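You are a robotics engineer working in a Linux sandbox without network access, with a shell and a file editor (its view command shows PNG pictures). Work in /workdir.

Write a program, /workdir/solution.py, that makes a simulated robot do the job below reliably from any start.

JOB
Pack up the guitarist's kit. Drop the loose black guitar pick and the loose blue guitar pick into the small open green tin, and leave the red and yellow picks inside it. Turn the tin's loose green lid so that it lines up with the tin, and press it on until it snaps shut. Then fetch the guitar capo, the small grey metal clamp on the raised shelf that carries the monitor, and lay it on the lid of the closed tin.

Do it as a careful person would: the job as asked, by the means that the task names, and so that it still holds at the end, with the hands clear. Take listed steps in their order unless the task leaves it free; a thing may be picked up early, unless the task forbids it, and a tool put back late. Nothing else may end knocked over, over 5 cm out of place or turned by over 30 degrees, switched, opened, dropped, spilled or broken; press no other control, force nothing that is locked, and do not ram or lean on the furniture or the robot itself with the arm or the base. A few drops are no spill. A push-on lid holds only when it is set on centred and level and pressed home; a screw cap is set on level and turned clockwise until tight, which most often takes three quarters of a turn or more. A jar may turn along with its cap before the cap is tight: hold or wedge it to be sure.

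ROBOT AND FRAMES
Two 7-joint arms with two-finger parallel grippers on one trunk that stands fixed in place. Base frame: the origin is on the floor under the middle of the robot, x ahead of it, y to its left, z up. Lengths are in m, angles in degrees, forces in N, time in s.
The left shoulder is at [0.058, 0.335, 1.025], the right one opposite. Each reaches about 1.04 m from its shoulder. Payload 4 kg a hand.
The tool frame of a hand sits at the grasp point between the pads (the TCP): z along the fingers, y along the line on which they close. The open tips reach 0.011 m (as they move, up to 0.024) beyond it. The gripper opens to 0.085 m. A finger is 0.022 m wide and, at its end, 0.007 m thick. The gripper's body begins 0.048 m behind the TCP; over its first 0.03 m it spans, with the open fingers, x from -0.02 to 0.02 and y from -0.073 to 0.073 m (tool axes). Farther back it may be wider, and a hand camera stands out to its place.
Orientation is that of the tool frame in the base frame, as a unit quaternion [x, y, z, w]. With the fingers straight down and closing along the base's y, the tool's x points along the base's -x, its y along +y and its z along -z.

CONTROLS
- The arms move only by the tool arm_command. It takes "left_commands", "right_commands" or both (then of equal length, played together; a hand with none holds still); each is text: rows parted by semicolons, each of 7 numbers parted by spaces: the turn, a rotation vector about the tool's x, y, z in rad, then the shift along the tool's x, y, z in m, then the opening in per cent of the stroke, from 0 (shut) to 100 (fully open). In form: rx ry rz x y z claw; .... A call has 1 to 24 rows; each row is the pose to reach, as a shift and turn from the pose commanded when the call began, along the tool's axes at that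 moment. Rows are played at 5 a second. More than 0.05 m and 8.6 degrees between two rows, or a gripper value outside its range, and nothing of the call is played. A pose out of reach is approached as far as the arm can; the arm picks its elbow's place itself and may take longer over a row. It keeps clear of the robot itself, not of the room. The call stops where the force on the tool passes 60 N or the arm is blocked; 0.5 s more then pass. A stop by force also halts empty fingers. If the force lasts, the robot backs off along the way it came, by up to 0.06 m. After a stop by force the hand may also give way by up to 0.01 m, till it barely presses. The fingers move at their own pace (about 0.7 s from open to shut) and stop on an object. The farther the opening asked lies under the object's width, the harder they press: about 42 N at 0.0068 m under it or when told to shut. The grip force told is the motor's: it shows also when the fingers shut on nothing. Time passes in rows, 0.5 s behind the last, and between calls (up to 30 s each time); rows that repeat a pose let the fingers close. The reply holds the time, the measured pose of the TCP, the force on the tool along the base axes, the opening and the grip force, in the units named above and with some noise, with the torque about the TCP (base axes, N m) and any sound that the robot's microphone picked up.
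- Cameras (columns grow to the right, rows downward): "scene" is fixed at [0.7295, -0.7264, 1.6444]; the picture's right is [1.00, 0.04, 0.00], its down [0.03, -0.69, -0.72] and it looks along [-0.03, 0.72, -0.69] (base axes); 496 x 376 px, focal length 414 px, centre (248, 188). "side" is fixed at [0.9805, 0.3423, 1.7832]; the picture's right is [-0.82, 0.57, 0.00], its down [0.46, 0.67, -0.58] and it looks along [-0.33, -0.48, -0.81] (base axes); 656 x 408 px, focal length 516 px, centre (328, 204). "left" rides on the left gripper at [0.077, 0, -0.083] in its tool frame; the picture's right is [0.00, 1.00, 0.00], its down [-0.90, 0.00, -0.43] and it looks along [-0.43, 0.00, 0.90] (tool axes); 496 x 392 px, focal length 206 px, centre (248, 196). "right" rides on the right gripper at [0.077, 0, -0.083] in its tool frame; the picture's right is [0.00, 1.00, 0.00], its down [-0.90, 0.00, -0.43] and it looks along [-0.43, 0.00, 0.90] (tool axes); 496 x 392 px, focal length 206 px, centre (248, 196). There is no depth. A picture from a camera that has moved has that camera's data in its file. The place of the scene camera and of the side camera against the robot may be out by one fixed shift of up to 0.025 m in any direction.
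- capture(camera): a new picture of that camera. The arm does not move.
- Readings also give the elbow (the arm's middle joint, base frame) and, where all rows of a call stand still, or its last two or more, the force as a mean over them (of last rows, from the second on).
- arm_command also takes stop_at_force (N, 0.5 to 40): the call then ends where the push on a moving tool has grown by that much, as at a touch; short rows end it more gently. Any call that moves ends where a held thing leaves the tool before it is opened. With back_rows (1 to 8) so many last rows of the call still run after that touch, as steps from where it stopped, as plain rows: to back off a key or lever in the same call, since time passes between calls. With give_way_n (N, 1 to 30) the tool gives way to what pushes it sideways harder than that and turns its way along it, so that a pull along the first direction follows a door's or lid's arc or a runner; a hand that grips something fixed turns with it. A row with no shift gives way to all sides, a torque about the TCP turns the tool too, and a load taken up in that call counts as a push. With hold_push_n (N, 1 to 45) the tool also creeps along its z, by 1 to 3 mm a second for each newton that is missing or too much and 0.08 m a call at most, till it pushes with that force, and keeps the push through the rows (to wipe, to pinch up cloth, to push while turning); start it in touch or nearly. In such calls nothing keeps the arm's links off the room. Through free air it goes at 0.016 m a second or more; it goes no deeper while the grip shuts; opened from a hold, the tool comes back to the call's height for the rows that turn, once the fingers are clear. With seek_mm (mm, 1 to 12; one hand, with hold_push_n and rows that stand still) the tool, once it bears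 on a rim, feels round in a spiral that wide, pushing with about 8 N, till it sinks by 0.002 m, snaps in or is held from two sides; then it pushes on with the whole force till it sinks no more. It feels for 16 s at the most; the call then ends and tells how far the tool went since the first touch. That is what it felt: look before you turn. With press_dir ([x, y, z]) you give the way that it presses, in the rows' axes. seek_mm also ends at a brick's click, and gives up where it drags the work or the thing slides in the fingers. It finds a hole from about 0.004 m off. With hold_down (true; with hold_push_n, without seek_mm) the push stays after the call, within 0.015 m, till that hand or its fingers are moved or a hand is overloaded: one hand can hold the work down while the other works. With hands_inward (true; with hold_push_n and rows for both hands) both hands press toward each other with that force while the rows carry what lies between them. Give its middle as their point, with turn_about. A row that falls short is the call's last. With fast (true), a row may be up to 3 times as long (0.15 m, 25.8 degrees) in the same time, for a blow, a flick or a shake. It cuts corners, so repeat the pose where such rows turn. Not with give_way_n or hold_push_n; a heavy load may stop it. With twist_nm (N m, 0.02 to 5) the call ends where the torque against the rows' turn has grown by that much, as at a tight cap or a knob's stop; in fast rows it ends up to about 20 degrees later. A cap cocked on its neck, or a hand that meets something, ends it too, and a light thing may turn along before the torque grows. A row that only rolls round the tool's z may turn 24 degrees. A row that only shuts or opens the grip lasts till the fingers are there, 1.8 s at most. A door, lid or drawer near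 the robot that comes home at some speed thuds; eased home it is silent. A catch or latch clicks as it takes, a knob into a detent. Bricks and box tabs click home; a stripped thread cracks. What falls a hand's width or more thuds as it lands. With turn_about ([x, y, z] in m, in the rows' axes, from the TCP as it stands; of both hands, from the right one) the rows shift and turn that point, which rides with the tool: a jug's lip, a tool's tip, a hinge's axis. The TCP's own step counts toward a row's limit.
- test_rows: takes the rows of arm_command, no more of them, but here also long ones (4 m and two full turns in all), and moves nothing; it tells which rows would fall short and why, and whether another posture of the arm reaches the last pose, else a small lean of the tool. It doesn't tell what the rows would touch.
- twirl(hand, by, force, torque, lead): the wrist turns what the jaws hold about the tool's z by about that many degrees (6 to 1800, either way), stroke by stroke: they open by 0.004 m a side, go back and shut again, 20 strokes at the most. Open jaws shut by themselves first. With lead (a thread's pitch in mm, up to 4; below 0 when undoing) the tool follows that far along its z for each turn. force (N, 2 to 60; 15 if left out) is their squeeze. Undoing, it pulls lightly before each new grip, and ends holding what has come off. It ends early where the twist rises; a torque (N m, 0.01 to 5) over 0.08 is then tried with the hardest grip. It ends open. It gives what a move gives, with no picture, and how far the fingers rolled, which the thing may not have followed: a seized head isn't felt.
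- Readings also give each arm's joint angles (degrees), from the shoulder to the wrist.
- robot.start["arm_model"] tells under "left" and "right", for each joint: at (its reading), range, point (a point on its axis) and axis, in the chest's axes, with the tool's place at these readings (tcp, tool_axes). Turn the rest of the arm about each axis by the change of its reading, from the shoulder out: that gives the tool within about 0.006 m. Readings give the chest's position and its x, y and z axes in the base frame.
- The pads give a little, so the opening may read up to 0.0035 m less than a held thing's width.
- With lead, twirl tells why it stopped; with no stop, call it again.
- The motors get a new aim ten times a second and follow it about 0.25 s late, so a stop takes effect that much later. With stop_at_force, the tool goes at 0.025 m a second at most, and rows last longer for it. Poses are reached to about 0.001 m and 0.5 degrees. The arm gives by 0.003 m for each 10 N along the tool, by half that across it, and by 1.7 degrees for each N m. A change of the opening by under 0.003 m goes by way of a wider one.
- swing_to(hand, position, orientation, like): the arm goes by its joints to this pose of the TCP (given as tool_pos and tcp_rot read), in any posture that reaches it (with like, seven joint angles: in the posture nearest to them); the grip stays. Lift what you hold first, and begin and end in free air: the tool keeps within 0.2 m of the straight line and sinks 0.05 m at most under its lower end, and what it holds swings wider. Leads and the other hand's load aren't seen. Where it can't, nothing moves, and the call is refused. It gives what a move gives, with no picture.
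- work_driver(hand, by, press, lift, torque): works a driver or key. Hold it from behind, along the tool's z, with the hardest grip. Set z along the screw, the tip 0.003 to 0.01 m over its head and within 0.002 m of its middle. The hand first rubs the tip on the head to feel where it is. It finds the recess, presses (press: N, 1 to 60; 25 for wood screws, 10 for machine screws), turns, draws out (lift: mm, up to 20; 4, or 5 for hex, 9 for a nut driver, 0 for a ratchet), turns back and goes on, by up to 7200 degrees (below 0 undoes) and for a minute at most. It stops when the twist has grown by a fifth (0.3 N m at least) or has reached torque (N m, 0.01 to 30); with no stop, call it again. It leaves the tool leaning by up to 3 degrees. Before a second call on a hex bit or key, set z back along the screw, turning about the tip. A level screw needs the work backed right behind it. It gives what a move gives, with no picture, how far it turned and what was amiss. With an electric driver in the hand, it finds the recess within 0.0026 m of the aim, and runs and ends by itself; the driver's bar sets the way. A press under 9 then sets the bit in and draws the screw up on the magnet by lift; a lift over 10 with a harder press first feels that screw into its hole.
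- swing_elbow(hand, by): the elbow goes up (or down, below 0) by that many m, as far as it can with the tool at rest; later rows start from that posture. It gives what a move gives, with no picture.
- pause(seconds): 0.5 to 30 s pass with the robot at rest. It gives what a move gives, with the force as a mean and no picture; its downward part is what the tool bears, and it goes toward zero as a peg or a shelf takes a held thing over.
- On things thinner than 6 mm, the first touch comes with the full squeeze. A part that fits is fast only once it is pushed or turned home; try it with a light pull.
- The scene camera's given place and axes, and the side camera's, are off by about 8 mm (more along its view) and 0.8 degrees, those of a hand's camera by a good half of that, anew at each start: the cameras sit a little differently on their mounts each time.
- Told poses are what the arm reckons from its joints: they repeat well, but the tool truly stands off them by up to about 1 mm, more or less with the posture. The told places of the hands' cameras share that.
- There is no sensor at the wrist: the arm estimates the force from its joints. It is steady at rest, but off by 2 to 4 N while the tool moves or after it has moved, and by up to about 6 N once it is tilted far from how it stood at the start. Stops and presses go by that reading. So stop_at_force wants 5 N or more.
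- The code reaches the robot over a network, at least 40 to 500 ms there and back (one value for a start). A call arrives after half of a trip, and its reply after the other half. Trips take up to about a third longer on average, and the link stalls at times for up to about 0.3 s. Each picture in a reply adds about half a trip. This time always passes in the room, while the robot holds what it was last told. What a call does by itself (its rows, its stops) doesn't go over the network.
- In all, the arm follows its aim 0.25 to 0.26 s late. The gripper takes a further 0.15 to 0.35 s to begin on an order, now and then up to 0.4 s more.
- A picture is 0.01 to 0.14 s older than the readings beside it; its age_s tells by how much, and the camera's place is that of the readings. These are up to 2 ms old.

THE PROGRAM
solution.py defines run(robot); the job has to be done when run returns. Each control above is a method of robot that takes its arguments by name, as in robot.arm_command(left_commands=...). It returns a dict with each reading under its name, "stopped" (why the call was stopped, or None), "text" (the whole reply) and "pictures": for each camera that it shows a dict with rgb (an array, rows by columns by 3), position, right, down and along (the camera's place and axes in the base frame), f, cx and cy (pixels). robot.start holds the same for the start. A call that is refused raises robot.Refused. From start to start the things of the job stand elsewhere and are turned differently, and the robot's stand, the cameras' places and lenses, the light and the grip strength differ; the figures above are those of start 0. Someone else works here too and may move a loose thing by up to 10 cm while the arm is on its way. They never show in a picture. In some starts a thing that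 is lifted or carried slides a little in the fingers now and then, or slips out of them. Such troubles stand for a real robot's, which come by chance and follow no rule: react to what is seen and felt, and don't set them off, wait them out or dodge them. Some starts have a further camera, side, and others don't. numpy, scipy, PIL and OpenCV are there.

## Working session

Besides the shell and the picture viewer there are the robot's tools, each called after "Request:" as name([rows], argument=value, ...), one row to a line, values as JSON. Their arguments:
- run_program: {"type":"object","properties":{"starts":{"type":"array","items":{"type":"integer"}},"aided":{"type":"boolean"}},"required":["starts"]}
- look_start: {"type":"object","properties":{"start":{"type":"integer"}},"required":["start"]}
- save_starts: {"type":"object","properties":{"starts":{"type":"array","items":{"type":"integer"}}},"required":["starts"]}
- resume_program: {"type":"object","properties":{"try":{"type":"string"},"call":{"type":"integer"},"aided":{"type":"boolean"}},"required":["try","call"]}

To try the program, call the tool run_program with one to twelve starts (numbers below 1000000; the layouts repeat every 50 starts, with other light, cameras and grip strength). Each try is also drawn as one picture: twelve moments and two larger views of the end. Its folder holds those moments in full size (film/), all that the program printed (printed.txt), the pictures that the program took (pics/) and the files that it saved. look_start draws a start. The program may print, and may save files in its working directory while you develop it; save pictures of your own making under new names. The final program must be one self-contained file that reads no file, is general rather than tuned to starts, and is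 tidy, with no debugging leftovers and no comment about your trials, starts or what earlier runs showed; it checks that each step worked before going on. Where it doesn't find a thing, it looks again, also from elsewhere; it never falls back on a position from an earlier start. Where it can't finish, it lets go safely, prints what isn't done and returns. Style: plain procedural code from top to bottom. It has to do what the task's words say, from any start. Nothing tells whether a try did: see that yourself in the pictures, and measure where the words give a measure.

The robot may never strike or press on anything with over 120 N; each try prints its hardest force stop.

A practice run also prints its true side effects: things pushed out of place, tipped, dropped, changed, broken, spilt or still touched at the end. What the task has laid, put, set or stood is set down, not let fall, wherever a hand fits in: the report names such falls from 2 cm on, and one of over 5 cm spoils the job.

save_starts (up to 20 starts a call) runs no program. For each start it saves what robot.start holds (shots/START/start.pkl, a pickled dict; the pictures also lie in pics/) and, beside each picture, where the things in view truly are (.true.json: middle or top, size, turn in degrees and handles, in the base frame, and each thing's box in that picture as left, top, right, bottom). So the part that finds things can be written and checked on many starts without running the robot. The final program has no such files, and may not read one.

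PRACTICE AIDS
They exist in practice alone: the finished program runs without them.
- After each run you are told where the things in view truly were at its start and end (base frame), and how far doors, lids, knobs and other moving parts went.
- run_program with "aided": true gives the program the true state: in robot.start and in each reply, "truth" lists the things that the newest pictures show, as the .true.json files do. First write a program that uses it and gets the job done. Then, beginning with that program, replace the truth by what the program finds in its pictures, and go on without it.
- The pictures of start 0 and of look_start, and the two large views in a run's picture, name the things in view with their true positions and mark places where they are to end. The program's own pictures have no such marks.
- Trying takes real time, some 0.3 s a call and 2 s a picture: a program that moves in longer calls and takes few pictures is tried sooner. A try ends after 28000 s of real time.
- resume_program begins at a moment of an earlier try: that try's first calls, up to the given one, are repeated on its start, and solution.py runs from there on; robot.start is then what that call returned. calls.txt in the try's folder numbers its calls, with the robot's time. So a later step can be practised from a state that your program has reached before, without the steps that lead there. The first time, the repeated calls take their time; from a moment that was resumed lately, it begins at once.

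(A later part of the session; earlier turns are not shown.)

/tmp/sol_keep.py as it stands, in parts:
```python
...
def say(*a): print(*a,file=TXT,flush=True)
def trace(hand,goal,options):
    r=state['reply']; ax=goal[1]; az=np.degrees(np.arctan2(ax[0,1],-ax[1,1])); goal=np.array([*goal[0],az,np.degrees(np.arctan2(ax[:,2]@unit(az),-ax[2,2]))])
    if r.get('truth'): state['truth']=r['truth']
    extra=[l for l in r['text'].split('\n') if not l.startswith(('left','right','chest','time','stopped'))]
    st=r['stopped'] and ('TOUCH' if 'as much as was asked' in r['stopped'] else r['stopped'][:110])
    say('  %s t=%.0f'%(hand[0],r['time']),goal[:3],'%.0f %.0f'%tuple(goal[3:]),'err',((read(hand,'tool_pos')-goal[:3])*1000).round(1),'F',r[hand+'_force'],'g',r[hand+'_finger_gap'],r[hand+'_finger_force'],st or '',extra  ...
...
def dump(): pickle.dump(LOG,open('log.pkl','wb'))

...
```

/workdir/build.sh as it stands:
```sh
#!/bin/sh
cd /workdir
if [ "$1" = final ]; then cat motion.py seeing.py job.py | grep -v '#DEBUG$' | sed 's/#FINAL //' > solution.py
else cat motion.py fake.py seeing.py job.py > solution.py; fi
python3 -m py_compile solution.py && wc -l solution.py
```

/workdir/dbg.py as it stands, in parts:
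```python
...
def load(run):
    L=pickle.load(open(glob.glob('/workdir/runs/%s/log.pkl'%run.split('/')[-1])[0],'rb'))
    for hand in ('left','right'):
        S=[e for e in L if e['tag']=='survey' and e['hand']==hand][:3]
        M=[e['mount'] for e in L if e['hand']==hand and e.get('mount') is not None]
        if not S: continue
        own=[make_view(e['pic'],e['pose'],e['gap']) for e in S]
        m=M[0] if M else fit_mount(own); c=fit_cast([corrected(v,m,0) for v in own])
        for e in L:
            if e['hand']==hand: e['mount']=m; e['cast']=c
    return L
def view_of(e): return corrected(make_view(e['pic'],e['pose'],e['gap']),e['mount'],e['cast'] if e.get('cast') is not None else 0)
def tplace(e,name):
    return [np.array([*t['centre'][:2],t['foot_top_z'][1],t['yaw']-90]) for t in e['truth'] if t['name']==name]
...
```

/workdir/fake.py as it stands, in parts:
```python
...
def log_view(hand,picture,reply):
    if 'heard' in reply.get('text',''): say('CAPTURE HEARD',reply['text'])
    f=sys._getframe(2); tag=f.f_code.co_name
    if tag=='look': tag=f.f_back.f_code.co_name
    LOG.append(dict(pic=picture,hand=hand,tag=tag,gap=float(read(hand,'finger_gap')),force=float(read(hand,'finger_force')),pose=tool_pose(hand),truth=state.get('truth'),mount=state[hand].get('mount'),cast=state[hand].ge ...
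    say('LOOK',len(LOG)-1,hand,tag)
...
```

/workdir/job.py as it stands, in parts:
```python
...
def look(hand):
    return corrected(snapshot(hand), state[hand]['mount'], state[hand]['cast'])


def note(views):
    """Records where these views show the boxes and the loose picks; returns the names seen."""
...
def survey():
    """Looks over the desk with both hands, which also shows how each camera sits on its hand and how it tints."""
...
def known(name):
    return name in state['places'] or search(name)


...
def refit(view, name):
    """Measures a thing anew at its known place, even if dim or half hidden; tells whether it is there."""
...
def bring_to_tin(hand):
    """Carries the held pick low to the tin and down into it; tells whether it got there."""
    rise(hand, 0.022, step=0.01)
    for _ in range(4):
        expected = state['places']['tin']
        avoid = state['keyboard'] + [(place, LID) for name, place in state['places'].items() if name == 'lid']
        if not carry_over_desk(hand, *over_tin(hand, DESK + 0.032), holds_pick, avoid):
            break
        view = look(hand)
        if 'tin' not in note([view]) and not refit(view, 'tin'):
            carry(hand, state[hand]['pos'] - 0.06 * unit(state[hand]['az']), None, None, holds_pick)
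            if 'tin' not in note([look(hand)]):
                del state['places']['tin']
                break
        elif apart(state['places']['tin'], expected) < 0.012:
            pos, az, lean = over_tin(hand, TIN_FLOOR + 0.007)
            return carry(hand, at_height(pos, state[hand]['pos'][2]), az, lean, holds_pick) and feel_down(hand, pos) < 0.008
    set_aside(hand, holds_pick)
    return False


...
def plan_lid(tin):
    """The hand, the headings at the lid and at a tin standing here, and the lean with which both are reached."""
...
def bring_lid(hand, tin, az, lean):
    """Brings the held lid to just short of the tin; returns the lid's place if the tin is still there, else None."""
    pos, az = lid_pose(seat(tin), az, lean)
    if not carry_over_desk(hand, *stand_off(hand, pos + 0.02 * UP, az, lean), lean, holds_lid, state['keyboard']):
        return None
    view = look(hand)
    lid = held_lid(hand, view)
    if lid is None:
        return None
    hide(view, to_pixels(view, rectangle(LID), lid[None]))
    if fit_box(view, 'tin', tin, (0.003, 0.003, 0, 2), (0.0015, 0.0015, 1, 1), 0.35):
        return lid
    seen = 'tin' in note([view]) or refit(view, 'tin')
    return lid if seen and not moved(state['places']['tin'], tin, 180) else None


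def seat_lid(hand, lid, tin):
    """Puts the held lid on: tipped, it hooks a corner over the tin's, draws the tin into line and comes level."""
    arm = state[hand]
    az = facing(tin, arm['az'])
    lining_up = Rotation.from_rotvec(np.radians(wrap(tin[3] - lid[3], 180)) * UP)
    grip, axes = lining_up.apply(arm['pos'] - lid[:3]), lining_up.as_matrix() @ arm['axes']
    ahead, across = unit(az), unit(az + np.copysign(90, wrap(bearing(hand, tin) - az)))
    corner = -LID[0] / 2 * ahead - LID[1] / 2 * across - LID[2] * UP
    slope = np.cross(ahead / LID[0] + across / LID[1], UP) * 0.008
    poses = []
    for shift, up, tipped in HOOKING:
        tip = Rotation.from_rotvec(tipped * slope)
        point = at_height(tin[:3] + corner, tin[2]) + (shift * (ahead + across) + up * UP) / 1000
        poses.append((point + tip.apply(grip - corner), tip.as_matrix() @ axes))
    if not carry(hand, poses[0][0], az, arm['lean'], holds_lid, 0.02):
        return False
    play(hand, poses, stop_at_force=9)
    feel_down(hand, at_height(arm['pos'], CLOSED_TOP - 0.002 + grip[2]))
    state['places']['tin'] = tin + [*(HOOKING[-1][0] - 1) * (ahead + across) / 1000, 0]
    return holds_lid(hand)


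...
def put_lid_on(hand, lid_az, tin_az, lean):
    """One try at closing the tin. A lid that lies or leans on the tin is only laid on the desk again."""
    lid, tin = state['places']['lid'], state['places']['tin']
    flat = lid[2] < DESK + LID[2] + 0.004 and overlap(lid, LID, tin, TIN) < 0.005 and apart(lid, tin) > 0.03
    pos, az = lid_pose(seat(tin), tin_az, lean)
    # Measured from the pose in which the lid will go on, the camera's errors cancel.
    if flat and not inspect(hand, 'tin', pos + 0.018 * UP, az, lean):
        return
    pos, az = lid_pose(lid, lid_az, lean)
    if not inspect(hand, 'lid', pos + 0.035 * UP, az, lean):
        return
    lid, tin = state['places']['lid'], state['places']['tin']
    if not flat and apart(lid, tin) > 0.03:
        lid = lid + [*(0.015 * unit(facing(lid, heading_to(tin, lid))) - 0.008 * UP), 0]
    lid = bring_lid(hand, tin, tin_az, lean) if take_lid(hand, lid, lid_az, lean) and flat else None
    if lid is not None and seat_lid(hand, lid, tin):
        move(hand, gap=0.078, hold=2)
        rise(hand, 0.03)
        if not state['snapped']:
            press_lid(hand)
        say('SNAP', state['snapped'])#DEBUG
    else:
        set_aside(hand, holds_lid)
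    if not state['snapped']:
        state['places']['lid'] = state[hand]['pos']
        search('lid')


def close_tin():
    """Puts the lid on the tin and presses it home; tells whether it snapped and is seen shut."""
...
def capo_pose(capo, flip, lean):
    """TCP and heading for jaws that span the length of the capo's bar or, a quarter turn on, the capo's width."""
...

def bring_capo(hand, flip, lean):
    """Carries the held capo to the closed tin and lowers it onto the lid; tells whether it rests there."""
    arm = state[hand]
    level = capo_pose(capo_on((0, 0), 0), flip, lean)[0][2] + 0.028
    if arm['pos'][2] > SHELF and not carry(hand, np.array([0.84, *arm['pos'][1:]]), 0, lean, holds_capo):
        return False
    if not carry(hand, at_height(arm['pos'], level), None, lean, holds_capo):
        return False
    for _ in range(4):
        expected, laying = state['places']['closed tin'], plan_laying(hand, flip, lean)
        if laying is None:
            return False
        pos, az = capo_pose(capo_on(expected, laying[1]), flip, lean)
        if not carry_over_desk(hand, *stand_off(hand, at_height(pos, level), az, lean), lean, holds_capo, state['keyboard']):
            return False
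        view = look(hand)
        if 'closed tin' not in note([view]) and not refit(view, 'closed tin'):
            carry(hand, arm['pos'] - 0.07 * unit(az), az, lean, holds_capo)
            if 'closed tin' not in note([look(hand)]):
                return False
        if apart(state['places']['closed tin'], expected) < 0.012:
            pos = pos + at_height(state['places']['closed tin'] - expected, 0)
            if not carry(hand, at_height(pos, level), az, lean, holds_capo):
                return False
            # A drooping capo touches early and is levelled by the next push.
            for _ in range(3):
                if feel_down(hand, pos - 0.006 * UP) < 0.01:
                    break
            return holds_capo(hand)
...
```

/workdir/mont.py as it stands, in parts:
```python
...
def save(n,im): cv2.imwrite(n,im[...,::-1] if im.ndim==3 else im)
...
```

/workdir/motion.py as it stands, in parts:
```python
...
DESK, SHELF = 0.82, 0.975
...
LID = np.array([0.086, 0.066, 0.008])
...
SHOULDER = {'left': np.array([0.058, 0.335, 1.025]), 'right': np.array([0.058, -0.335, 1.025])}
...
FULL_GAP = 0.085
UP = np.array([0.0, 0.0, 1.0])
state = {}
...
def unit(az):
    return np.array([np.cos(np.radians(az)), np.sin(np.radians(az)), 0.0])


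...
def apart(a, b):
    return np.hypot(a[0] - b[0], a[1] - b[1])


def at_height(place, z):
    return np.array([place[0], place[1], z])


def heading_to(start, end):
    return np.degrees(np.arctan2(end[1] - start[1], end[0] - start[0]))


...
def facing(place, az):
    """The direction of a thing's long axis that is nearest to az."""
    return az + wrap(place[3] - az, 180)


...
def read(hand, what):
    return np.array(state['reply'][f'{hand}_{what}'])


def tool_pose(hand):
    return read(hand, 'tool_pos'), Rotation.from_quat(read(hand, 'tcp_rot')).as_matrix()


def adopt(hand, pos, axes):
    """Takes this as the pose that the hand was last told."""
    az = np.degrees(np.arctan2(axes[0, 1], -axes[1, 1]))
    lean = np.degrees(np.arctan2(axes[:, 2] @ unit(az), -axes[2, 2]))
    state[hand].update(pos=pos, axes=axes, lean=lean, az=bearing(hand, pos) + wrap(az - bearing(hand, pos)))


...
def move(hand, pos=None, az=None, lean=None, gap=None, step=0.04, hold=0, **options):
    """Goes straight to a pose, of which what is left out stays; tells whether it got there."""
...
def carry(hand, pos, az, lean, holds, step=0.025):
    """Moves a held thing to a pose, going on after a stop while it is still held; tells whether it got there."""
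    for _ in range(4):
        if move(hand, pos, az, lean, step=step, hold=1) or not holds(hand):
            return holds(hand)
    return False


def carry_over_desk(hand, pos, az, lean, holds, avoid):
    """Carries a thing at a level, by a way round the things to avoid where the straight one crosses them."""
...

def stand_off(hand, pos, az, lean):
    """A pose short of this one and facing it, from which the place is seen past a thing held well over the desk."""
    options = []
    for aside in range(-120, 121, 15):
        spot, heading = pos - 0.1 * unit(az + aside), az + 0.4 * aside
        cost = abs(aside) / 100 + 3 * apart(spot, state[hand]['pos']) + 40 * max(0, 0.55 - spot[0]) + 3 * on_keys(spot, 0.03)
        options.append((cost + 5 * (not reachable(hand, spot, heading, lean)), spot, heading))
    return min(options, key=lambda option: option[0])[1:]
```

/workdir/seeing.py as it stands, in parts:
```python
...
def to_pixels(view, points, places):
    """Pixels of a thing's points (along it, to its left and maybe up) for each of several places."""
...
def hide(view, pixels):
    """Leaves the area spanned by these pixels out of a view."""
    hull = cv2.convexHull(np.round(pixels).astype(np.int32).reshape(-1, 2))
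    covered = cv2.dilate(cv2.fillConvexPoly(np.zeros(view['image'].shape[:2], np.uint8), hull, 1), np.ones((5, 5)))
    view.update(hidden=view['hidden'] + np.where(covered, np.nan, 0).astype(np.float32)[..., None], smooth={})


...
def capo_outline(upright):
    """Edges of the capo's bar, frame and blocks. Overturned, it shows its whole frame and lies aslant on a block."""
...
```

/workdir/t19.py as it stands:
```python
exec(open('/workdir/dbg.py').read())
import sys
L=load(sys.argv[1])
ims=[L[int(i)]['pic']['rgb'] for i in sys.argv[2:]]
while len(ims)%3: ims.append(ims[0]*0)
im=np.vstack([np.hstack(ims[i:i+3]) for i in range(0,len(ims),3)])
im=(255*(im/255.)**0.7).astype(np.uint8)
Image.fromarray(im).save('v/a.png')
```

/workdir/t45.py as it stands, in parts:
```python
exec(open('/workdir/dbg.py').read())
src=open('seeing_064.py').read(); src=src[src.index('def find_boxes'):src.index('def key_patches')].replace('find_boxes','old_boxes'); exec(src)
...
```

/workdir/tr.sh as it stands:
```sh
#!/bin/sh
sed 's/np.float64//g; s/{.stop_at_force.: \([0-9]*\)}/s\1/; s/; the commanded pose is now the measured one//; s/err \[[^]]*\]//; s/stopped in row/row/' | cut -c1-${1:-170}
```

```bash
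cd /workdir; grep -c "bring_capo" runs/065_*/trace.txt | tr '\n' ' '; cat > t46.py <<'E'
exec(open('/workdir/dbg.py').read())
import sys
ims=[]
for d in sorted(glob.glob('/workdir/runs/'+sys.argv[1])):
    L=pickle.load(open(d+'/log.pkl','rb'))
    E=[e for e in L if e['tag']==sys.argv[2]]
    if E:
        im=E[0]['pic']['rgb'].copy(); cv2.putText(im,d.split('/')[-1]+' n=%d'%len(E),(5,20),0,0.6,(255,255,0),2); ims.append(im)
while len(ims)%4: ims.append(ims[0]*0)
im=np.vstack([np.hstack(ims[i:i+4]) for i in range(0,len(ims),4)])
im=(255*(im/255.)**0.7).astype(np.uint8)
Image.fromarray(im).resize((1600,int(1600*im.shape[0]/im.shape[1]))).save('v/a.png')
E
python3 t46.py '065*' bring_capo
```

```text
runs/065_start125/trace.txt:1 runs/065_start129/trace.txt:1 runs/065_start130/trace.txt:2 runs/065_start131/trace.txt:1 runs/065_start159/trace.txt:2 runs/065_start160/trace.txt:1 runs/065_start165/trace.txt:1 runs/065_start166/trace.txt:2 runs/065_start169/trace.txt:1 runs/065_start183/trace.txt:1 runs/065_start189/trace.txt:1 runs/065_start85/trace.txt:2 
```

View /workdir/v/a.png

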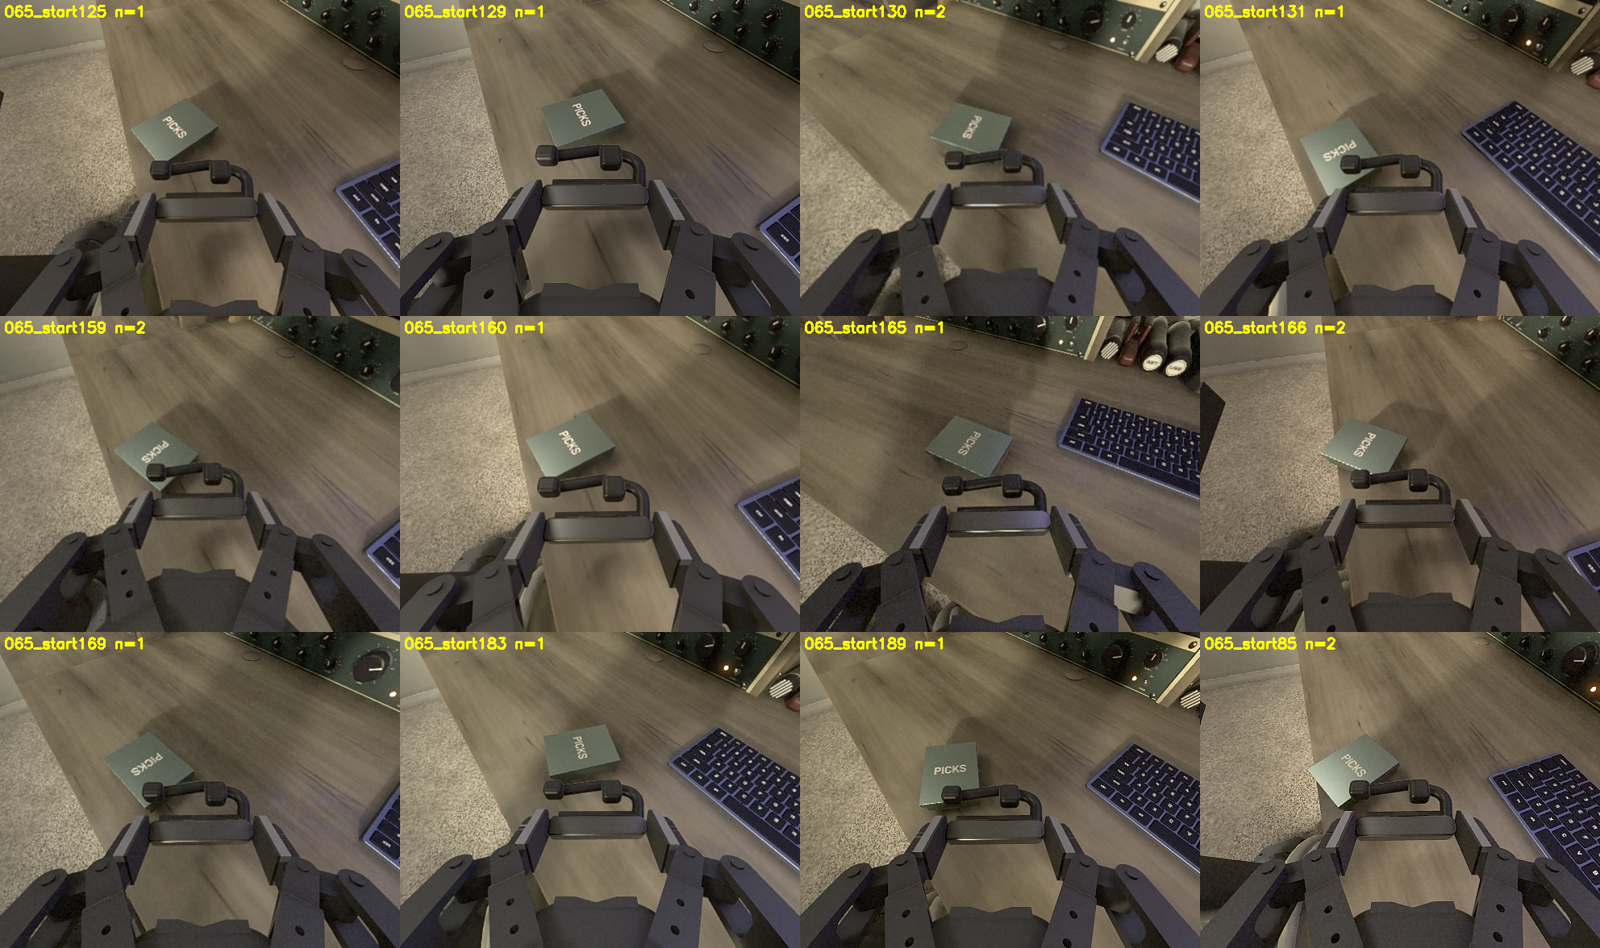

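```bash
cd /workdir; python3 - <<'E'
m=open('motion.py').read()
m=m.replace("def stand_off(hand, pos, az, lean):","def stand_off(hand, pos, az, lean, distance):").replace("pos - 0.1 * unit(az + aside)","pos - distance * unit(az + aside)")
open('motion.py','w').write(m)
j=open('job.py').read()
j=j.replace("*stand_off(hand, pos + 0.02 * UP, az, lean), lean","*stand_off(hand, pos + 0.02 * UP, az, lean, 0.1), lean")
old=j[j.index("        if not carry_over_desk(hand, *stand_off(hand, at_height(pos, level)"):j.index("        if apart(state['places']['closed tin'], expected) < 0.012:")]
new='''        for distance in (0.11, 0.17):
            if not carry_over_desk(hand, *stand_off(hand, at_height(pos, level), az, lean, distance), lean, holds_capo, state['keyboard']):
                return False
            view = look_past_capo(hand, flip)
            if 'closed tin' in note([view]) or refit(view, 'closed tin'):
                break
        else:
            return False
'''
j=j.replace(old,new)
j=j.replace('''def bring_capo(hand''','''def look_past_capo(hand, flip):
    """A view with the held capo left out."""
    view, heading = look(hand), state[hand]['az'] - flip
    held = [*(read(hand, 'tool_pos') - capo_pose(np.array([0, 0, 0, heading]), flip, state[hand]['lean'])[0]), heading]
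    hide(view, to_pixels(view, 1.1 * capo_outline(True), [held]))
    return view


def bring_capo(hand''')
open('job.py','w').write(j)
f=open('fake.py').read()
f=f.replace("    if tag=='look': tag=f.f_back.f_code.co_name","    if tag=='look': tag=f.f_back.f_code.co_name\n    if tag=='look_past_capo': tag='bring_capo'")
open('fake.py','w').write(f)
E
./build.sh; cat > t47.py <<'E'
exec(open('/workdir/dbg.py').read())
import sys
ims=[]
for d in sorted(glob.glob('/workdir/runs/'+sys.argv[1])):
    L=load(d); E=[e for e in L if e['tag']=='bring_capo']
    if not E: continue
    e=E[0]; hand=e['hand']; state[hand]={}; adopt(hand,*e['pose']); state['cover']='closed tin'
    res=[]
    for mask in (0,1):
        v=view_of(e); state['places']={k:p.copy() for k,p in e['places'].items()}
        heading=state[hand]['az']
        held=[*(e['pose'][0]-capo_pose(np.array([0,0,0,heading]),0,state[hand]['lean'])[0]),heading]
        if mask: hide(v,to_pixels(v,1.1*capo_outline(True),[held]))
        a='closed tin' in note([v]); b=refit(v,'closed tin'); t=tplace(e,'tin lid')
        res.append((a,b,((state['places']['closed tin'][:2]-t[0][:2])*1000).round(1) if t else None))
    print(d.split('/')[-1],res)
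    im=e['pic']['rgb'].copy(); im[np.isnan(v['hidden'][...,0])]//=2; im[np.isnan(v['hidden'][...,0]),0]+=80; ims.append(im)
while len(ims)%4: ims.append(ims[0]*0)
im=np.vstack([np.hstack(ims[i:i+4]) for i in range(0,len(ims),4)])
im=(255*(im/255.)**0.7).astype(np.uint8)
Image.fromarray(im).resize((1600,int(1600*im.shape[0]/im.shape[1]))).save('v/a.png')
E
python3 t47.py '065*'
```

```text
1355 solution.py
065_start125 [(True, True, array([ 0.2, -0.1])), (True, True, array([-0.1, -0.7]))]
065_start129 [(True, True, array([-0.5,  1.5])), (True, True, array([-0.4,  1.1]))]
065_start130 [(False, False, array([-0.4,  1.5])), (False, True, array([-1.5, -1.2]))]
065_start131 [(True, True, array([-0.7, -0.2])), (True, True, array([-0.7, -1.2]))]
065_start159 [(False, False, array([1.2, 2. ])), (False, True, array([2.6, 0.4]))]
065_start160 [(True, True, array([0.8, 2.5])), (True, True, array([1. , 2.1]))]
065_start165 [(True, True, array([1.1, 1.4])), (True, True, array([0.6, 1.3]))]
065_start166 [(False, False, array([ 0. , -0.3])), (False, True, array([-0. , -0.7]))]
065_start169 [(True, True, array([-0.5,  2.3])), (True, True, array([-0.4,  2.1]))]
065_start183 [(True, True, array([1.5, 3.4])), (True, True, array([1.4, 3.1]))]
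065_start189 [(True, True, array([0. , 0.6])), (False, True, array([0.1, 0.2]))]
065_start85 [(False, False, array([0.7, 0.7])), (True, True, array([0.2, 2.3]))]
```

View /workdir/v/a.png

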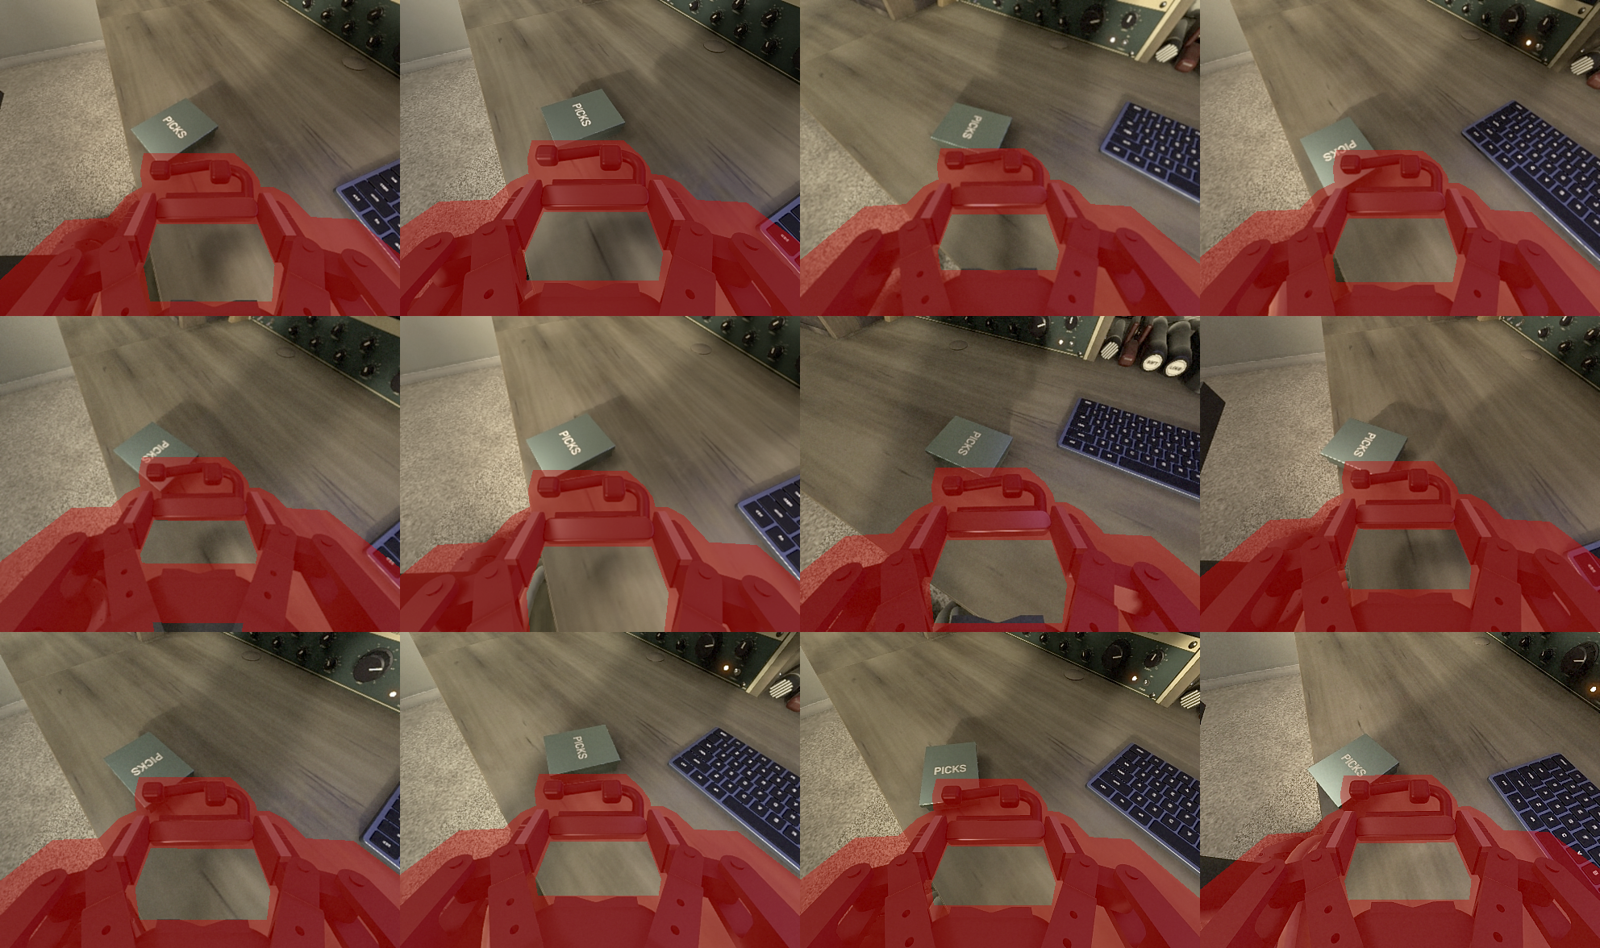

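```bash
cd /workdir; cat e16.py; cat exp.sh; grep -n "" runs/064_start85/calls.txt | sed -n 85,105p | cut -c1-120; sed -n 126,140p runs/064_start85/trace.txt | ./tr.sh 130
```

```text
def run(robot):
    state.update(robot=robot, reply=robot.start, places={}, keyboard=[], loose=[], cover='lid', lid_handled=False, snapped=False, turned=0, no_capo=[])
    for hand in SHOULDER:
        state[hand] = {'gap': FULL_GAP, 'parked': False}
        adopt(hand, *tool_pose(hand))
    rng=np.random.default_rng(int(robot.start['time']*10)); real=globals()['seat_lid']; count=[0]
    def bad(hand,lid,tin):
        arm=state[hand]; count[0]+=1
        if count[0]>2: return real(hand,lid,tin)
        d=rng.uniform(0.01,0.07); off=-d*unit(arm['az']+rng.uniform(-30,30))
        carry(hand,arm['pos']+at_height(tin-lid,0)+off,None,None,holds_lid)
        say('DROP',d)
        move(hand,gap=FULL_GAP,hold=2); move(hand,gap=0.055,hold=2)
        return False
    globals()['seat_lid']=bad
    try:
        survey()
        print('closed',close_tin(),count[0])
    finally: dump()
#!/bin/sh
cd /workdir; cat motion.py fake.py seeing.py job.py $1 > solution.py; python3 -m py_compile solution.py
85:85 159.9 s arm_command
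86:86 161.6 s arm_command
87:87 161.8 s capture
88:88 166.1 s arm_command
89:89 167.2 s arm_command
90:90 167.5 s capture
91:91 168.8 s arm_command
92:92 170.9 s arm_command
93:93 172.0 s arm_command
94:94 172.2 s capture
95:95 174.2 s arm_command
96:96 176.1 s arm_command
97:97 177.8 s arm_command
98:98 179.5 s arm_command
99:99 183.3 s arm_command
100:100 184.6 s arm_command
101:101 185.5 s arm_command
102:102 186.4 s arm_command
103:103 190.9 s arm_command
104:104 194.9 s swing_to
105:105 199.0 s arm_command
   saw lid [0.6312 0.1997 0.828  0.    ] off [ 1.2 -0.3] z 1.0 turn 0.0 tilt 0
  l t=174 [0.6305 0.1992 0.8549] 0 12  F [-1.2, -0.4, 1.2] g 0.0785 0.0   s8 J [30, 42, 26, 88, -22, 43, 3]
  l t=176 [0.6305 0.1992 0.8399] 0 12  F [1.0, -1.2, -1.3] g 0.0785 0.0   s5 J [30, 43, 26, 88, -22, 41, 4]
  l t=178 [0.6305 0.1992 0.8399] 0 12  F [0.9, -0.4, -0.9] g 0.066 34.7    J [30, 43, 26, 88, -22, 41, 4]
  l t=180 [0.6305 0.1992 0.8739] 0 12  F [1.0, 0.3, -0.6] g 0.066 35.0    J [30, 40, 27, 87, -21, 46, 2]
  l t=183 [ 0.4889 -0.0702  0.8739] 23 12  F [1.2, 0.1, -1.6] g 0.0552 0.1 row 14 (left hand): the held thing left the tool   J [7
  l t=185 [ 0.4885 -0.0696  0.8738] 23 12  F [1.7, 0.6, -1.7] g 0.0713 0.1    J [70, 48, 40, 78, -20, 58, -55]
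  l t=186 [ 0.4885 -0.0696  0.89  ] 23 12  F [0.4, 0.0, -0.5] g 0.0713 0.0    J [70, 46, 41, 76, -20, 60, -55]
SEARCH lid
  l t=186 [ 0.4885 -0.0696  0.9   ] 23 12  F [0.8, -1.9, 0.0] g 0.0713 0.0    J [70, 46, 41, 76, -19, 62, -55]
  l t=191 [0.4  0.46 1.1 ] 0 15  F [-0.4, -0.4, -1.5] g 0.0713 0.0    J [59, -16, 68, 103, 14, 69, 7]
UNWIND left None [ -9.8  -3.5  15.8 101.9  -5.8  67.7  27. ]
  r t=199 [ 0.47  -0.03   0.955] 0 25  F [-2.1, -1.3, -0.7] g 0.0852 0.0    J [29, 23, -24, 103, 41, 46, -77]
LOOK 19 right lookouts
   saw tin [ 0.518  -0.0153  0.84   25.9375] off [-21.   33.7] z 0.0 turn 2.9 tilt 0
```

```bash
cd /workdir; python3 - <<'E'
j=open('job.py').read()
j=j.replace("carry(hand, state[hand]['pos'] - 0.06 * unit(state[hand]['az']), None, None, holds_pick)","arm = state[hand]\n            carry(hand, *stand_off(hand, arm['pos'], arm['az'], arm['lean'], 0.07), None, holds_pick)")
open('job.py','w').write(j)
E
cat > e21.py <<'E'

def run(robot):
    state.update(robot=robot, reply=robot.start, places={}, keyboard=[], loose=[], cover='lid', lid_handled=True, snapped=False, turned=0, no_capo=[])
    for hand in SHOULDER:
        state[hand] = {'gap': FULL_GAP, 'parked': False}
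        adopt(hand, *tool_pose(hand))
    try:
        state['places']['tin']=np.array([0.5402,-0.0481,0.84,23.28])
        survey()
        print('closed',close_tin())
    finally: dump()
E
./exp.sh e21.py
```

```text
(no output)
```

Request:
resume_program(try="064_start85", call=102, aided=true)

```text
start 85: the program ran to its end; ended at 372 s after 78 calls; force stops 0; side effects: none; picture: runs/066_start85/film.png
truly, at the start (base frame, m): guitar pick middle [0.695, 0.057, 0.821], turned 4.0 degrees; pick tin middle [0.539, -0.049, 0.83], turned -67.0 degrees; guitar pick middle [0.845, 0.132, 0.821], turned 106.0 degrees; guitar capo middle [0.988, -0.308, 0.987], turned -93.0 degrees; tin lid middle [0.63, 0.2, 0.824], turned -90.0 degrees; guitar pick middle [0.524, -0.057, 0.825], turned 23.0 degrees; guitar pick middle [0.557, -0.043, 0.825], turned 23.0 degrees
truly, at the end (base frame, m): guitar pick middle [0.534, -0.053, 0.826], turned 30.0 degrees; pick tin middle [0.534, -0.054, 0.83], turned -68.0 degrees; guitar pick middle [0.535, -0.052, 0.827], turned 140.0 degrees; guitar capo middle [0.988, -0.308, 0.987], turned -93.0 degrees; tin lid middle [0.509, -0.015, 0.835], turned -71.0 degrees; guitar pick middle [0.519, -0.061, 0.825], turned 22.0 degrees; guitar pick middle [0.552, -0.048, 0.825], turned 22.0 degrees; ctrl key middle [0.71, -0.128, 0.827], slid to -0.0 (shut 0.0, open 0.002); fn key middle [0.71, -0.154, 0.827], slid to -0.0 (shut 0.0, open 0.002); shift key middle [0.728, -0.135, 0.827], slid to -0.0 (shut 0.0, open 0.002); alt key middle [0.71, -0.177, 0.827], slid to -0.0 (shut 0.0, open 0.002); caps key middle [0.747, -0.131, 0.827], slid to -0.0 (shut 0.0, open 0.002); letter z key middle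 [0.728, -0.165, 0.827], slid to -0.0 (shut 0.0, open 0.002); letter a key middle [0.747, -0.156, 0.827], slid to -0.0 (shut 0.0, open 0.002); letter x key middle [0.728, -0.183, 0.827], slid to -0.0 (shut 0.0, open 0.002); tab key middle [0.765, -0.128, 0.827], slid to -0.0 (shut 0.0, open 0.002)
truly, parts that move: forward arrow key slides from 0 (shut) to 2 (open) mm: -0 at the start, -0 to -0 on the way, -0 at the end; keypad zero key slides from 0 (shut) to 2 (open) mm: -0 at the start, -0 to -0 on the way, -0 at the end; down arrow key slides from 0 (shut) to 2 (open) mm: -0 at the start, -0 to -0 on the way, -0 at the end; back arrow key slides from 0 (shut) to 2 (open) mm: -0 at the start, -0 to -0 on the way, -0 at the end; second ctrl key slides from 0 (shut) to 2 (open) mm: -0 at the start, -0 to -0 on the way, -0 at the end; pop filter turns from 0 (shut) to -60 (open) degrees: -0 at the start, -0 to -0 on the way, -0 at the end; second fn key slides from 0 (shut) to 2 (open) mm: -0 at the start, -0 to -0 on the way, -0 at the end; keypad enter key slides from 0 (shut) to 2 (open) mm: -0 at the start, -0 to -0 on the way, -0 at the end
closed False
```

```bash
cd /workdir; sed -n '/^KEYBOARD/,$p' runs/066_start85/trace.txt | ./tr.sh 125 | head -70; python3 t19.py 066_start85 6 7 8 9 10 11
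```

```text
KEYBOARD [(array([ 0.7585, -0.324 ,  0.829 ,  0.    ]), ((0.12299999999999556), 0.44))]
LID ('right', (21.75), (23.28), 12)
  r t=228 [ 0.5147 -0.0157  0.89  ] 22 12  F [-1.0, 0.2, -0.7] g 0.0852 0.0    J [14, 39, -36, 91, 35, 49, -42]
  r t=229 [ 0.5147 -0.0157  0.8879] 22 12  F [-0.2, 1.0, 0.9] g 0.0852 0.1    J [14, 39, -36, 91, 35, 49, -42]
LOOK 6 right inspect
   saw lid [ 0.5136 -0.0172  0.828  23.4375] off [-0.4 -1.2] z -28.0 turn 1.4 tilt 23
LID ('right', (23.4375), (23.28), 12)
  r t=235 [ 0.5129 -0.0176  0.8749] 23 12  F [-2.8, 0.8, -1.3] g 0.0852 0.2    J [14, 40, -35, 93, 36, 46, -41]
LOOK 7 right inspect
   saw lid [ 0.5133 -0.018   0.828  22.5   ] off [-0.7 -2. ] z -28.0 turn 0.5 tilt 23
  r t=243 [ 0.4988 -0.0237  0.8469] 23 12  F [0.1, -1.4, -0.2] g 0.0785 0.0   s8 J [16, 40, -33, 97, 38, 41, -45]
  r t=244 [ 0.4988 -0.0237  0.8319] 23 12  F [-1.1, -0.6, 0.8] g 0.0785 0.1 TOUCH  s5 J [16, 41, -33, 98, 40, 41, -47]
  r t=246 [ 0.4988 -0.0237  0.839 ] 22 12  F [-1.4, -1.4, -0.6] g 0.0852 0.0    J [16, 41, -33, 98, 40, 41, -47]
  r t=247 [ 0.4988 -0.0237  0.89  ] 22 12  F [-0.9, -0.5, -1.3] g 0.0852 0.1    J [13, 37, -37, 94, 35, 47, -42]
SEARCH lid
  r t=249 [ 0.47  -0.03   0.955] 0 25  F [-1.0, -0.4, -0.3] g 0.0852 0.1    J [29, 23, -24, 104, 42, 45, -78]
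LOOK 8 right lookouts
   saw lid [ 0.5143 -0.0147  0.841  21.    ] off [2.3 0.3] z -14.0 turn 0.0 tilt 22
LID ('right', (21.0), (23.28), 12)
  r t=256 [ 0.5135 -0.015   0.89  ] 21 12  F [-2.1, -2.3, -1.7] g 0.0852 0.1    J [14, 39, -36, 91, 35, 50, -42]
  r t=257 [ 0.5135 -0.015   0.8879] 21 12  F [-0.7, -0.5, -1.5] g 0.0852 0.1    J [14, 39, -36, 91, 35, 49, -42]
LOOK 9 right inspect
   saw lid [ 0.5124 -0.0167  0.828  22.875 ] off [ 0.4 -1.7] z -27.0 turn 1.9 tilt 22
LID ('right', (22.875), (23.28), 12)
  r t=262 [ 0.5117 -0.017   0.8749] 23 12  F [-1.7, -0.6, -2.3] g 0.0852 0.1    J [14, 40, -36, 92, 36, 47, -41]
LOOK 10 right inspect
   saw lid [ 0.5119 -0.0175  0.828  21.5625] off [-0.1 -2.5] z -27.0 turn 0.6 tilt 22
  r t=268 [ 0.4979 -0.0229  0.8469] 22 12  F [-3.3, -1.6, -0.8] g 0.0785 0.1   s8 J [16, 40, -33, 97, 38, 42, -46]
  r t=270 [ 0.4979 -0.0229  0.8319] 22 12  F [-2.6, 0.2, 1.7] g 0.0785 0.7 TOUCH  s5 J [17, 41, -32, 97, 38, 41, -46]
  r t=272 [ 0.4968 -0.0222  0.8389] 22 12  F [-1.2, -0.1, 0.0] g 0.0852 0.0    J [16, 41, -32, 98, 38, 41, -46]
  r t=273 [ 0.4968 -0.0222  0.89  ] 22 12  F [-2.3, -0.4, -0.8] g 0.0852 0.0    J [14, 37, -35, 94, 34, 47, -42]
SEARCH lid
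  r t=276 [ 0.47  -0.03   0.955] 0 25  F [-1.5, -0.3, -0.4] g 0.0852 0.1    J [30, 23, -23, 104, 41, 45, -77]
LOOK 11 right lookouts
   saw lid [ 0.5125 -0.0176  0.841  19.125 ] off [ 1.5 -2.6] z -14.0 turn -0.9 tilt 21
LID ('right', (19.125), (23.28), 12)
  r t=282 [ 0.5118 -0.0179  0.89  ] 19 12  F [-0.9, -2.2, -2.1] g 0.0852 0.0    J [15, 38, -34, 92, 34, 48, -44]
  r t=283 [ 0.5118 -0.0179  0.8879] 19 12  F [-0.4, -2.2, -1.0] g 0.0852 0.0    J [15, 38, -34, 92, 34, 48, -44]
LOOK 12 right inspect
   saw lid [ 0.5104 -0.0165  0.828  21.9375] off [-0.6 -1.5] z -27.0 turn 1.9 tilt 21
LID ('right', (21.9375), (23.28), 12)
  r t=289 [ 0.5097 -0.0168  0.8749] 22 12  F [-2.0, -0.8, 0.3] g 0.0852 0.0    J [15, 39, -34, 94, 35, 46, -43]
LOOK 13 right inspect
   saw lid [ 0.5109 -0.0171  0.828  20.8125] off [-0.1 -2.1] z -27.0 turn 0.8 tilt 21
  r t=295 [ 0.4965 -0.0211  0.8469] 21 12  F [-2.5, -1.0, -0.3] g 0.0785 0.1   s8 J [17, 40, -31, 98, 37, 41, -47]
  r t=297 [ 0.4965 -0.0211  0.8319] 21 12  F [-2.3, 0.0, 0.6] g 0.0785 0.6 TOUCH  s5 J [18, 40, -30, 98, 38, 40, -47]
  r t=299 [ 0.4966 -0.0219  0.8392] 21 12  F [0.1, -1.1, 0.3] g 0.0852 0.0    J [18, 40, -30, 98, 38, 40, -47]
  r t=300 [ 0.4966 -0.0219  0.89  ] 21 12  F [0.2, 0.1, -2.0] g 0.0852 0.1    J [16, 36, -34, 95, 33, 46, -43]
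SEARCH lid
  r t=302 [ 0.47  -0.03   0.955] 0 25  F [-1.2, 0.4, 0.3] g 0.0852 0.2    J [30, 23, -22, 103, 40, 45, -76]
LOOK 14 right lookouts
   saw lid [ 0.5121 -0.0144  0.841  21.    ] off [ 2.1 -0.4] z -13.0 turn 1.0 tilt 21
LID ('right', (21.0), (23.28), 12)
  r t=308 [ 0.5114 -0.0147  0.89  ] 21 12  F [-0.4, -1.2, -0.9] g 0.0852 0.0    J [16, 38, -34, 91, 33, 49, -41]
  r t=310 [ 0.5114 -0.0147  0.8879] 21 12  F [-2.5, -0.7, -1.3] g 0.0852 0.1    J [16, 38, -34, 91, 33, 48, -42]
LOOK 15 right inspect
   saw lid [ 0.5099 -0.0159  0.828  21.    ] off [-0.1 -1.9] z -26.0 turn 1.0 tilt 21
LID ('right', (21.0), (23.28), 12)
  r t=315 [ 0.5092 -0.0162  0.8749] 21 12  F [-0.5, -1.6, -0.1] g 0.0852 0.1    J [16, 39, -33, 93, 34, 46, -42]
LOOK 16 right inspect
   saw lid [ 0.5096 -0.0166  0.828  20.25  ] off [-0.4 -2.6] z -26.0 turn 0.2 tilt 21
  r t=321 [ 0.4946 -0.0213  0.8469] 20 12  F [-1.8, -0.3, -1.2] g 0.0785 0.1   s8 J [18, 40, -30, 97, 36, 41, -46]
  r t=323 [ 0.4946 -0.0213  0.8319] 20 12  F [-1.3, 0.6, 0.3] g 0.0785 0.6 TOUCH  s5 J [18, 40, -29, 98, 36, 40, -47]
  r t=324 [ 0.4949 -0.0218  0.8392] 20 12  F [-1.8, -1.0, -0.8] g 0.0852 0.0    J [18, 40, -29, 98, 36, 40, -47]
  r t=326 [ 0.4949 -0.0218  0.89  ] 20 12  F [-2.2, 1.0, -1.9] g 0.0852 0.1    J [16, 36, -32, 95, 32, 47, -43]
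SEARCH lid
  r t=327 [ 0.47  -0.03   0.955] 0 25  F [0.4, 0.2, -0.6] g 0.0852 0.1    J [32, 23, -21, 104, 39, 44, -76]
LOOK 17 right lookouts
   saw lid [ 0.5105 -0.0126  0.841  18.1875] off [1.5 2.4] z -13.0 turn -0.8 tilt 21
LID ('right', (18.1875), (23.28), 12)
```

View /workdir/v/a.png

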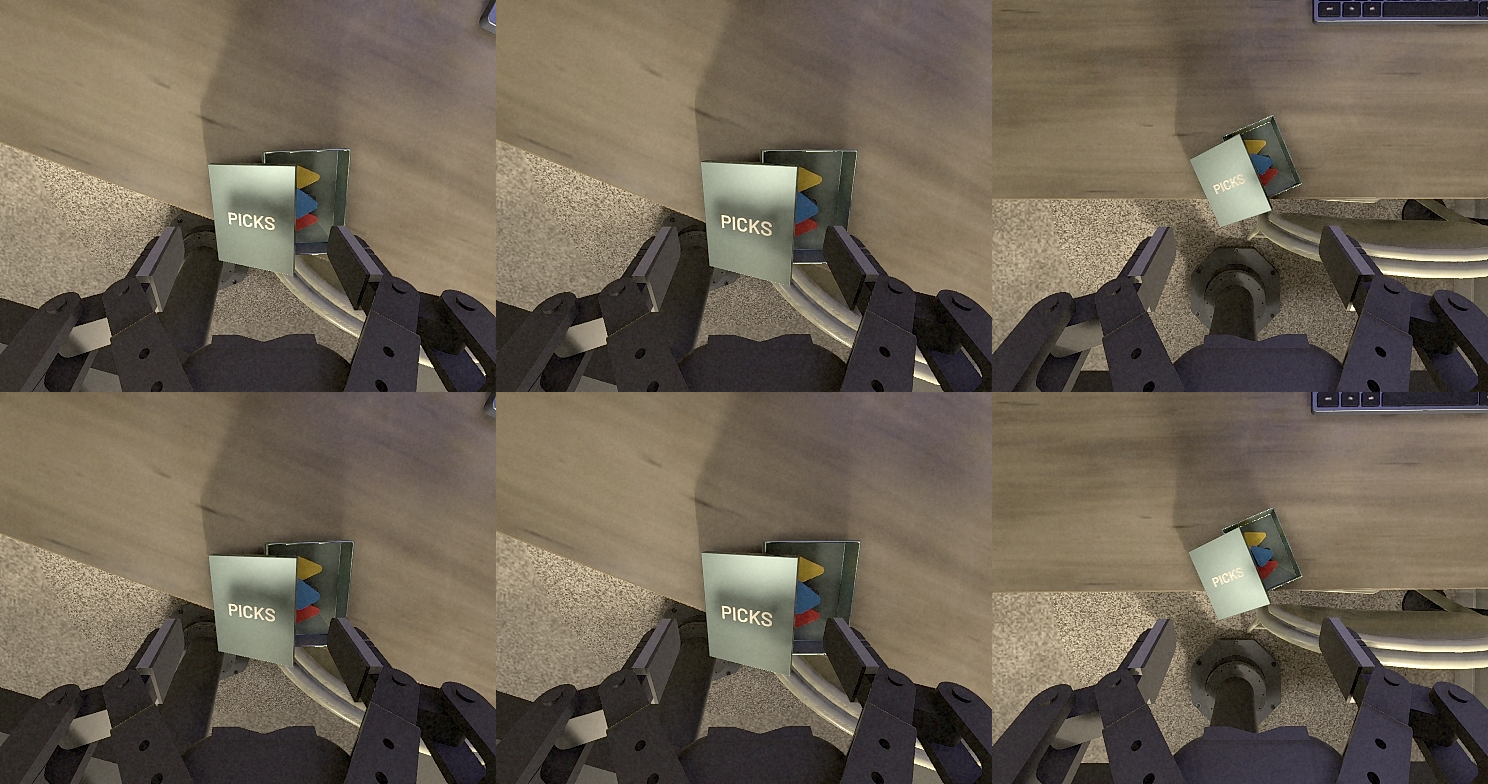

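```bash
cd /workdir; python3 - <<'E'
j=open('job.py').read()
j=j.replace("""        lid = lid + [*(0.015 * unit(facing(lid, heading_to(tin, lid))) - 0.008 * UP), 0]
""","""        lid = lid + [*(0.015 * unit(facing(lid, heading_to(tin, lid))) - min(0.008, lid[2] - DESK - LID[2]) * UP), 0]
""")
open('job.py','w').write(j)
E
cat > e22.py <<'E'

def run(robot):
    state.update(robot=robot, reply=robot.start, places={}, keyboard=[], loose=[], cover='lid', lid_handled=False, snapped=False, turned=0, no_capo=[])
    for hand in SHOULDER:
        state[hand] = {'gap': FULL_GAP, 'parked': False}
        adopt(hand, *tool_pose(hand))
    rng=np.random.default_rng(int(robot.start['time']*10)+SEED); count=[0]
    def bad(hand,lid,tin):
        arm=state[hand]; count[0]+=1
        d=rng.uniform(0.03,0.06); a=rng.choice([-1,1])*rng.uniform(45,120); az=facing(tin,arm['az']); off=-d*unit(az+a)
        carry(hand,arm['pos']+at_height(tin-lid,0)+off,az+0.4*a*d/0.1,None,holds_lid)
        say('DROP',count[0],round(d,3),round(a))
        move(hand,gap=FULL_GAP,hold=2); move(hand,gap=0.055,hold=2)
        return False
    globals()['seat_lid']=bad
    try:
        survey()
        for i in range(40):
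            if count[0]>=8 or state['snapped'] or not (known('lid') and known('tin')): break
            plan=plan_lid(state['places']['tin']); say('LID',plan)
            if plan is None: break
            put_lid_on(*plan)
        print('drops',count[0],'rounds',i)
    finally: dump()
SEED=1
E
./exp.sh e22.py
cat > ev.sh <<'E'
#!/bin/sh
# condensed events of a lid drop test
grep -E "^DROP|^LID|saw lid|saw tin|heard|TOUCH|g 0.0[56][0-9]* [1-9][0-9]" $1/trace.txt | sed 's/np.float64//g' | awk '/^DROP/{printf "\n%s: ",$0;next} /^LID/{printf "| ";next} /saw lid/{printf "t%s ",$NF;next} /saw tin/{next} /heard/{printf "HEARD ";} /TOUCH/{printf "T "; next} {for(i=1;i<=NF;i++) if($i=="g") printf "g%s ",$(i+1)}'; echo
E
chmod +x ev.sh
```

```text
(no output)
```

Request:
resume_program(try="024_start72", call=48, aided=true)

```text
start 72: the program ran to its end; ended at 1290 s after 470 calls; force stops 0; side effects: none; picture: runs/067_start72/film.png
truly, at the start (base frame, m): guitar pick middle [0.532, 0.124, 0.821], turned 70.0 degrees; pick tin middle [0.671, -0.014, 0.83], turned -31.0 degrees; guitar pick middle [0.592, 0.11, 0.821], turned -160.0 degrees; guitar capo middle [0.988, -0.308, 0.987], turned -93.0 degrees; tin lid middle [0.63, 0.2, 0.824], turned -90.0 degrees
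truly, at the end (base frame, m): guitar pick middle [0.672, -0.003, 0.826], turned 20.0 degrees; pick tin middle [0.663, 0.009, 0.83], turned -39.0 degrees; guitar pick middle [0.672, -0.001, 0.827], turned -158.0 degrees; guitar capo middle [0.988, -0.308, 0.987], turned -93.0 degrees; tin lid middle [0.635, 0.064, 0.834], turned -49.0 degrees; guitar pick middle [0.683, 0.01, 0.825], turned 50.0 degrees; guitar pick middle [0.658, -0.008, 0.825], turned 53.0 degrees; ctrl key middle [0.71, -0.128, 0.827], slid to -0.0 (shut 0.0, open 0.002); shift key middle [0.728, -0.135, 0.827], slid to -0.0 (shut 0.0, open 0.002); caps key middle [0.747, -0.131, 0.827], slid to -0.0 (shut 0.0, open 0.002); fn key middle [0.71, -0.154, 0.827], slid to -0.0 (shut 0.0, open 0.002); tab key middle [0.765, -0.128, 0.827], slid to -0.0 (shut 0.0, open 0.002); grave key middle [0.783, -0.124, 0.827], slid to -0.0 (shut 0.0, open 0.002); letter a key middle [0.747, -0.156, 0.827], slid to -0.0 (shut 0.0, open 0.002); letter z key middle [0.728, -0.165, 0.827], slid to -0.0 (shut 0.0, open 0.002); letter q key middle [0.765, -0.151, 0.827], slid to -0.0 (shut 0.0, open 0.002)
truly, parts that move: keypad zero key slides from 0 (shut) to 2 (open) mm: -0 at the start, -0 to -0 on the way, -0 at the end; second ctrl key slides from 0 (shut) to 2 (open) mm: -0 at the start, -0 to -0 on the way, -0 at the end; pop filter turns from 0 (shut) to -60 (open) degrees: -0 at the start, -0 to -0 on the way, -0 at the end; second fn key slides from 0 (shut) to 2 (open) mm: -0 at the start, -0 to -0 on the way, -0 at the end; keypad enter key slides from 0 (shut) to 2 (open) mm: -0 at the start, -0 to -0 on the way, -0 at the end; menu key slides from 0 (shut) to 2 (open) mm: -0 at the start, -0 to -0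 on the way, -0 at the end; second shift key slides from 0 (shut) to 2 (open) mm: -0 at the start, -0 to -0 on the way, -0 at the end; second alt key slides from 0 (shut) to 2 (open) mm: -0 at the start, -0 to -0 on the way, -0 at the end
drops 4 rounds 39
```

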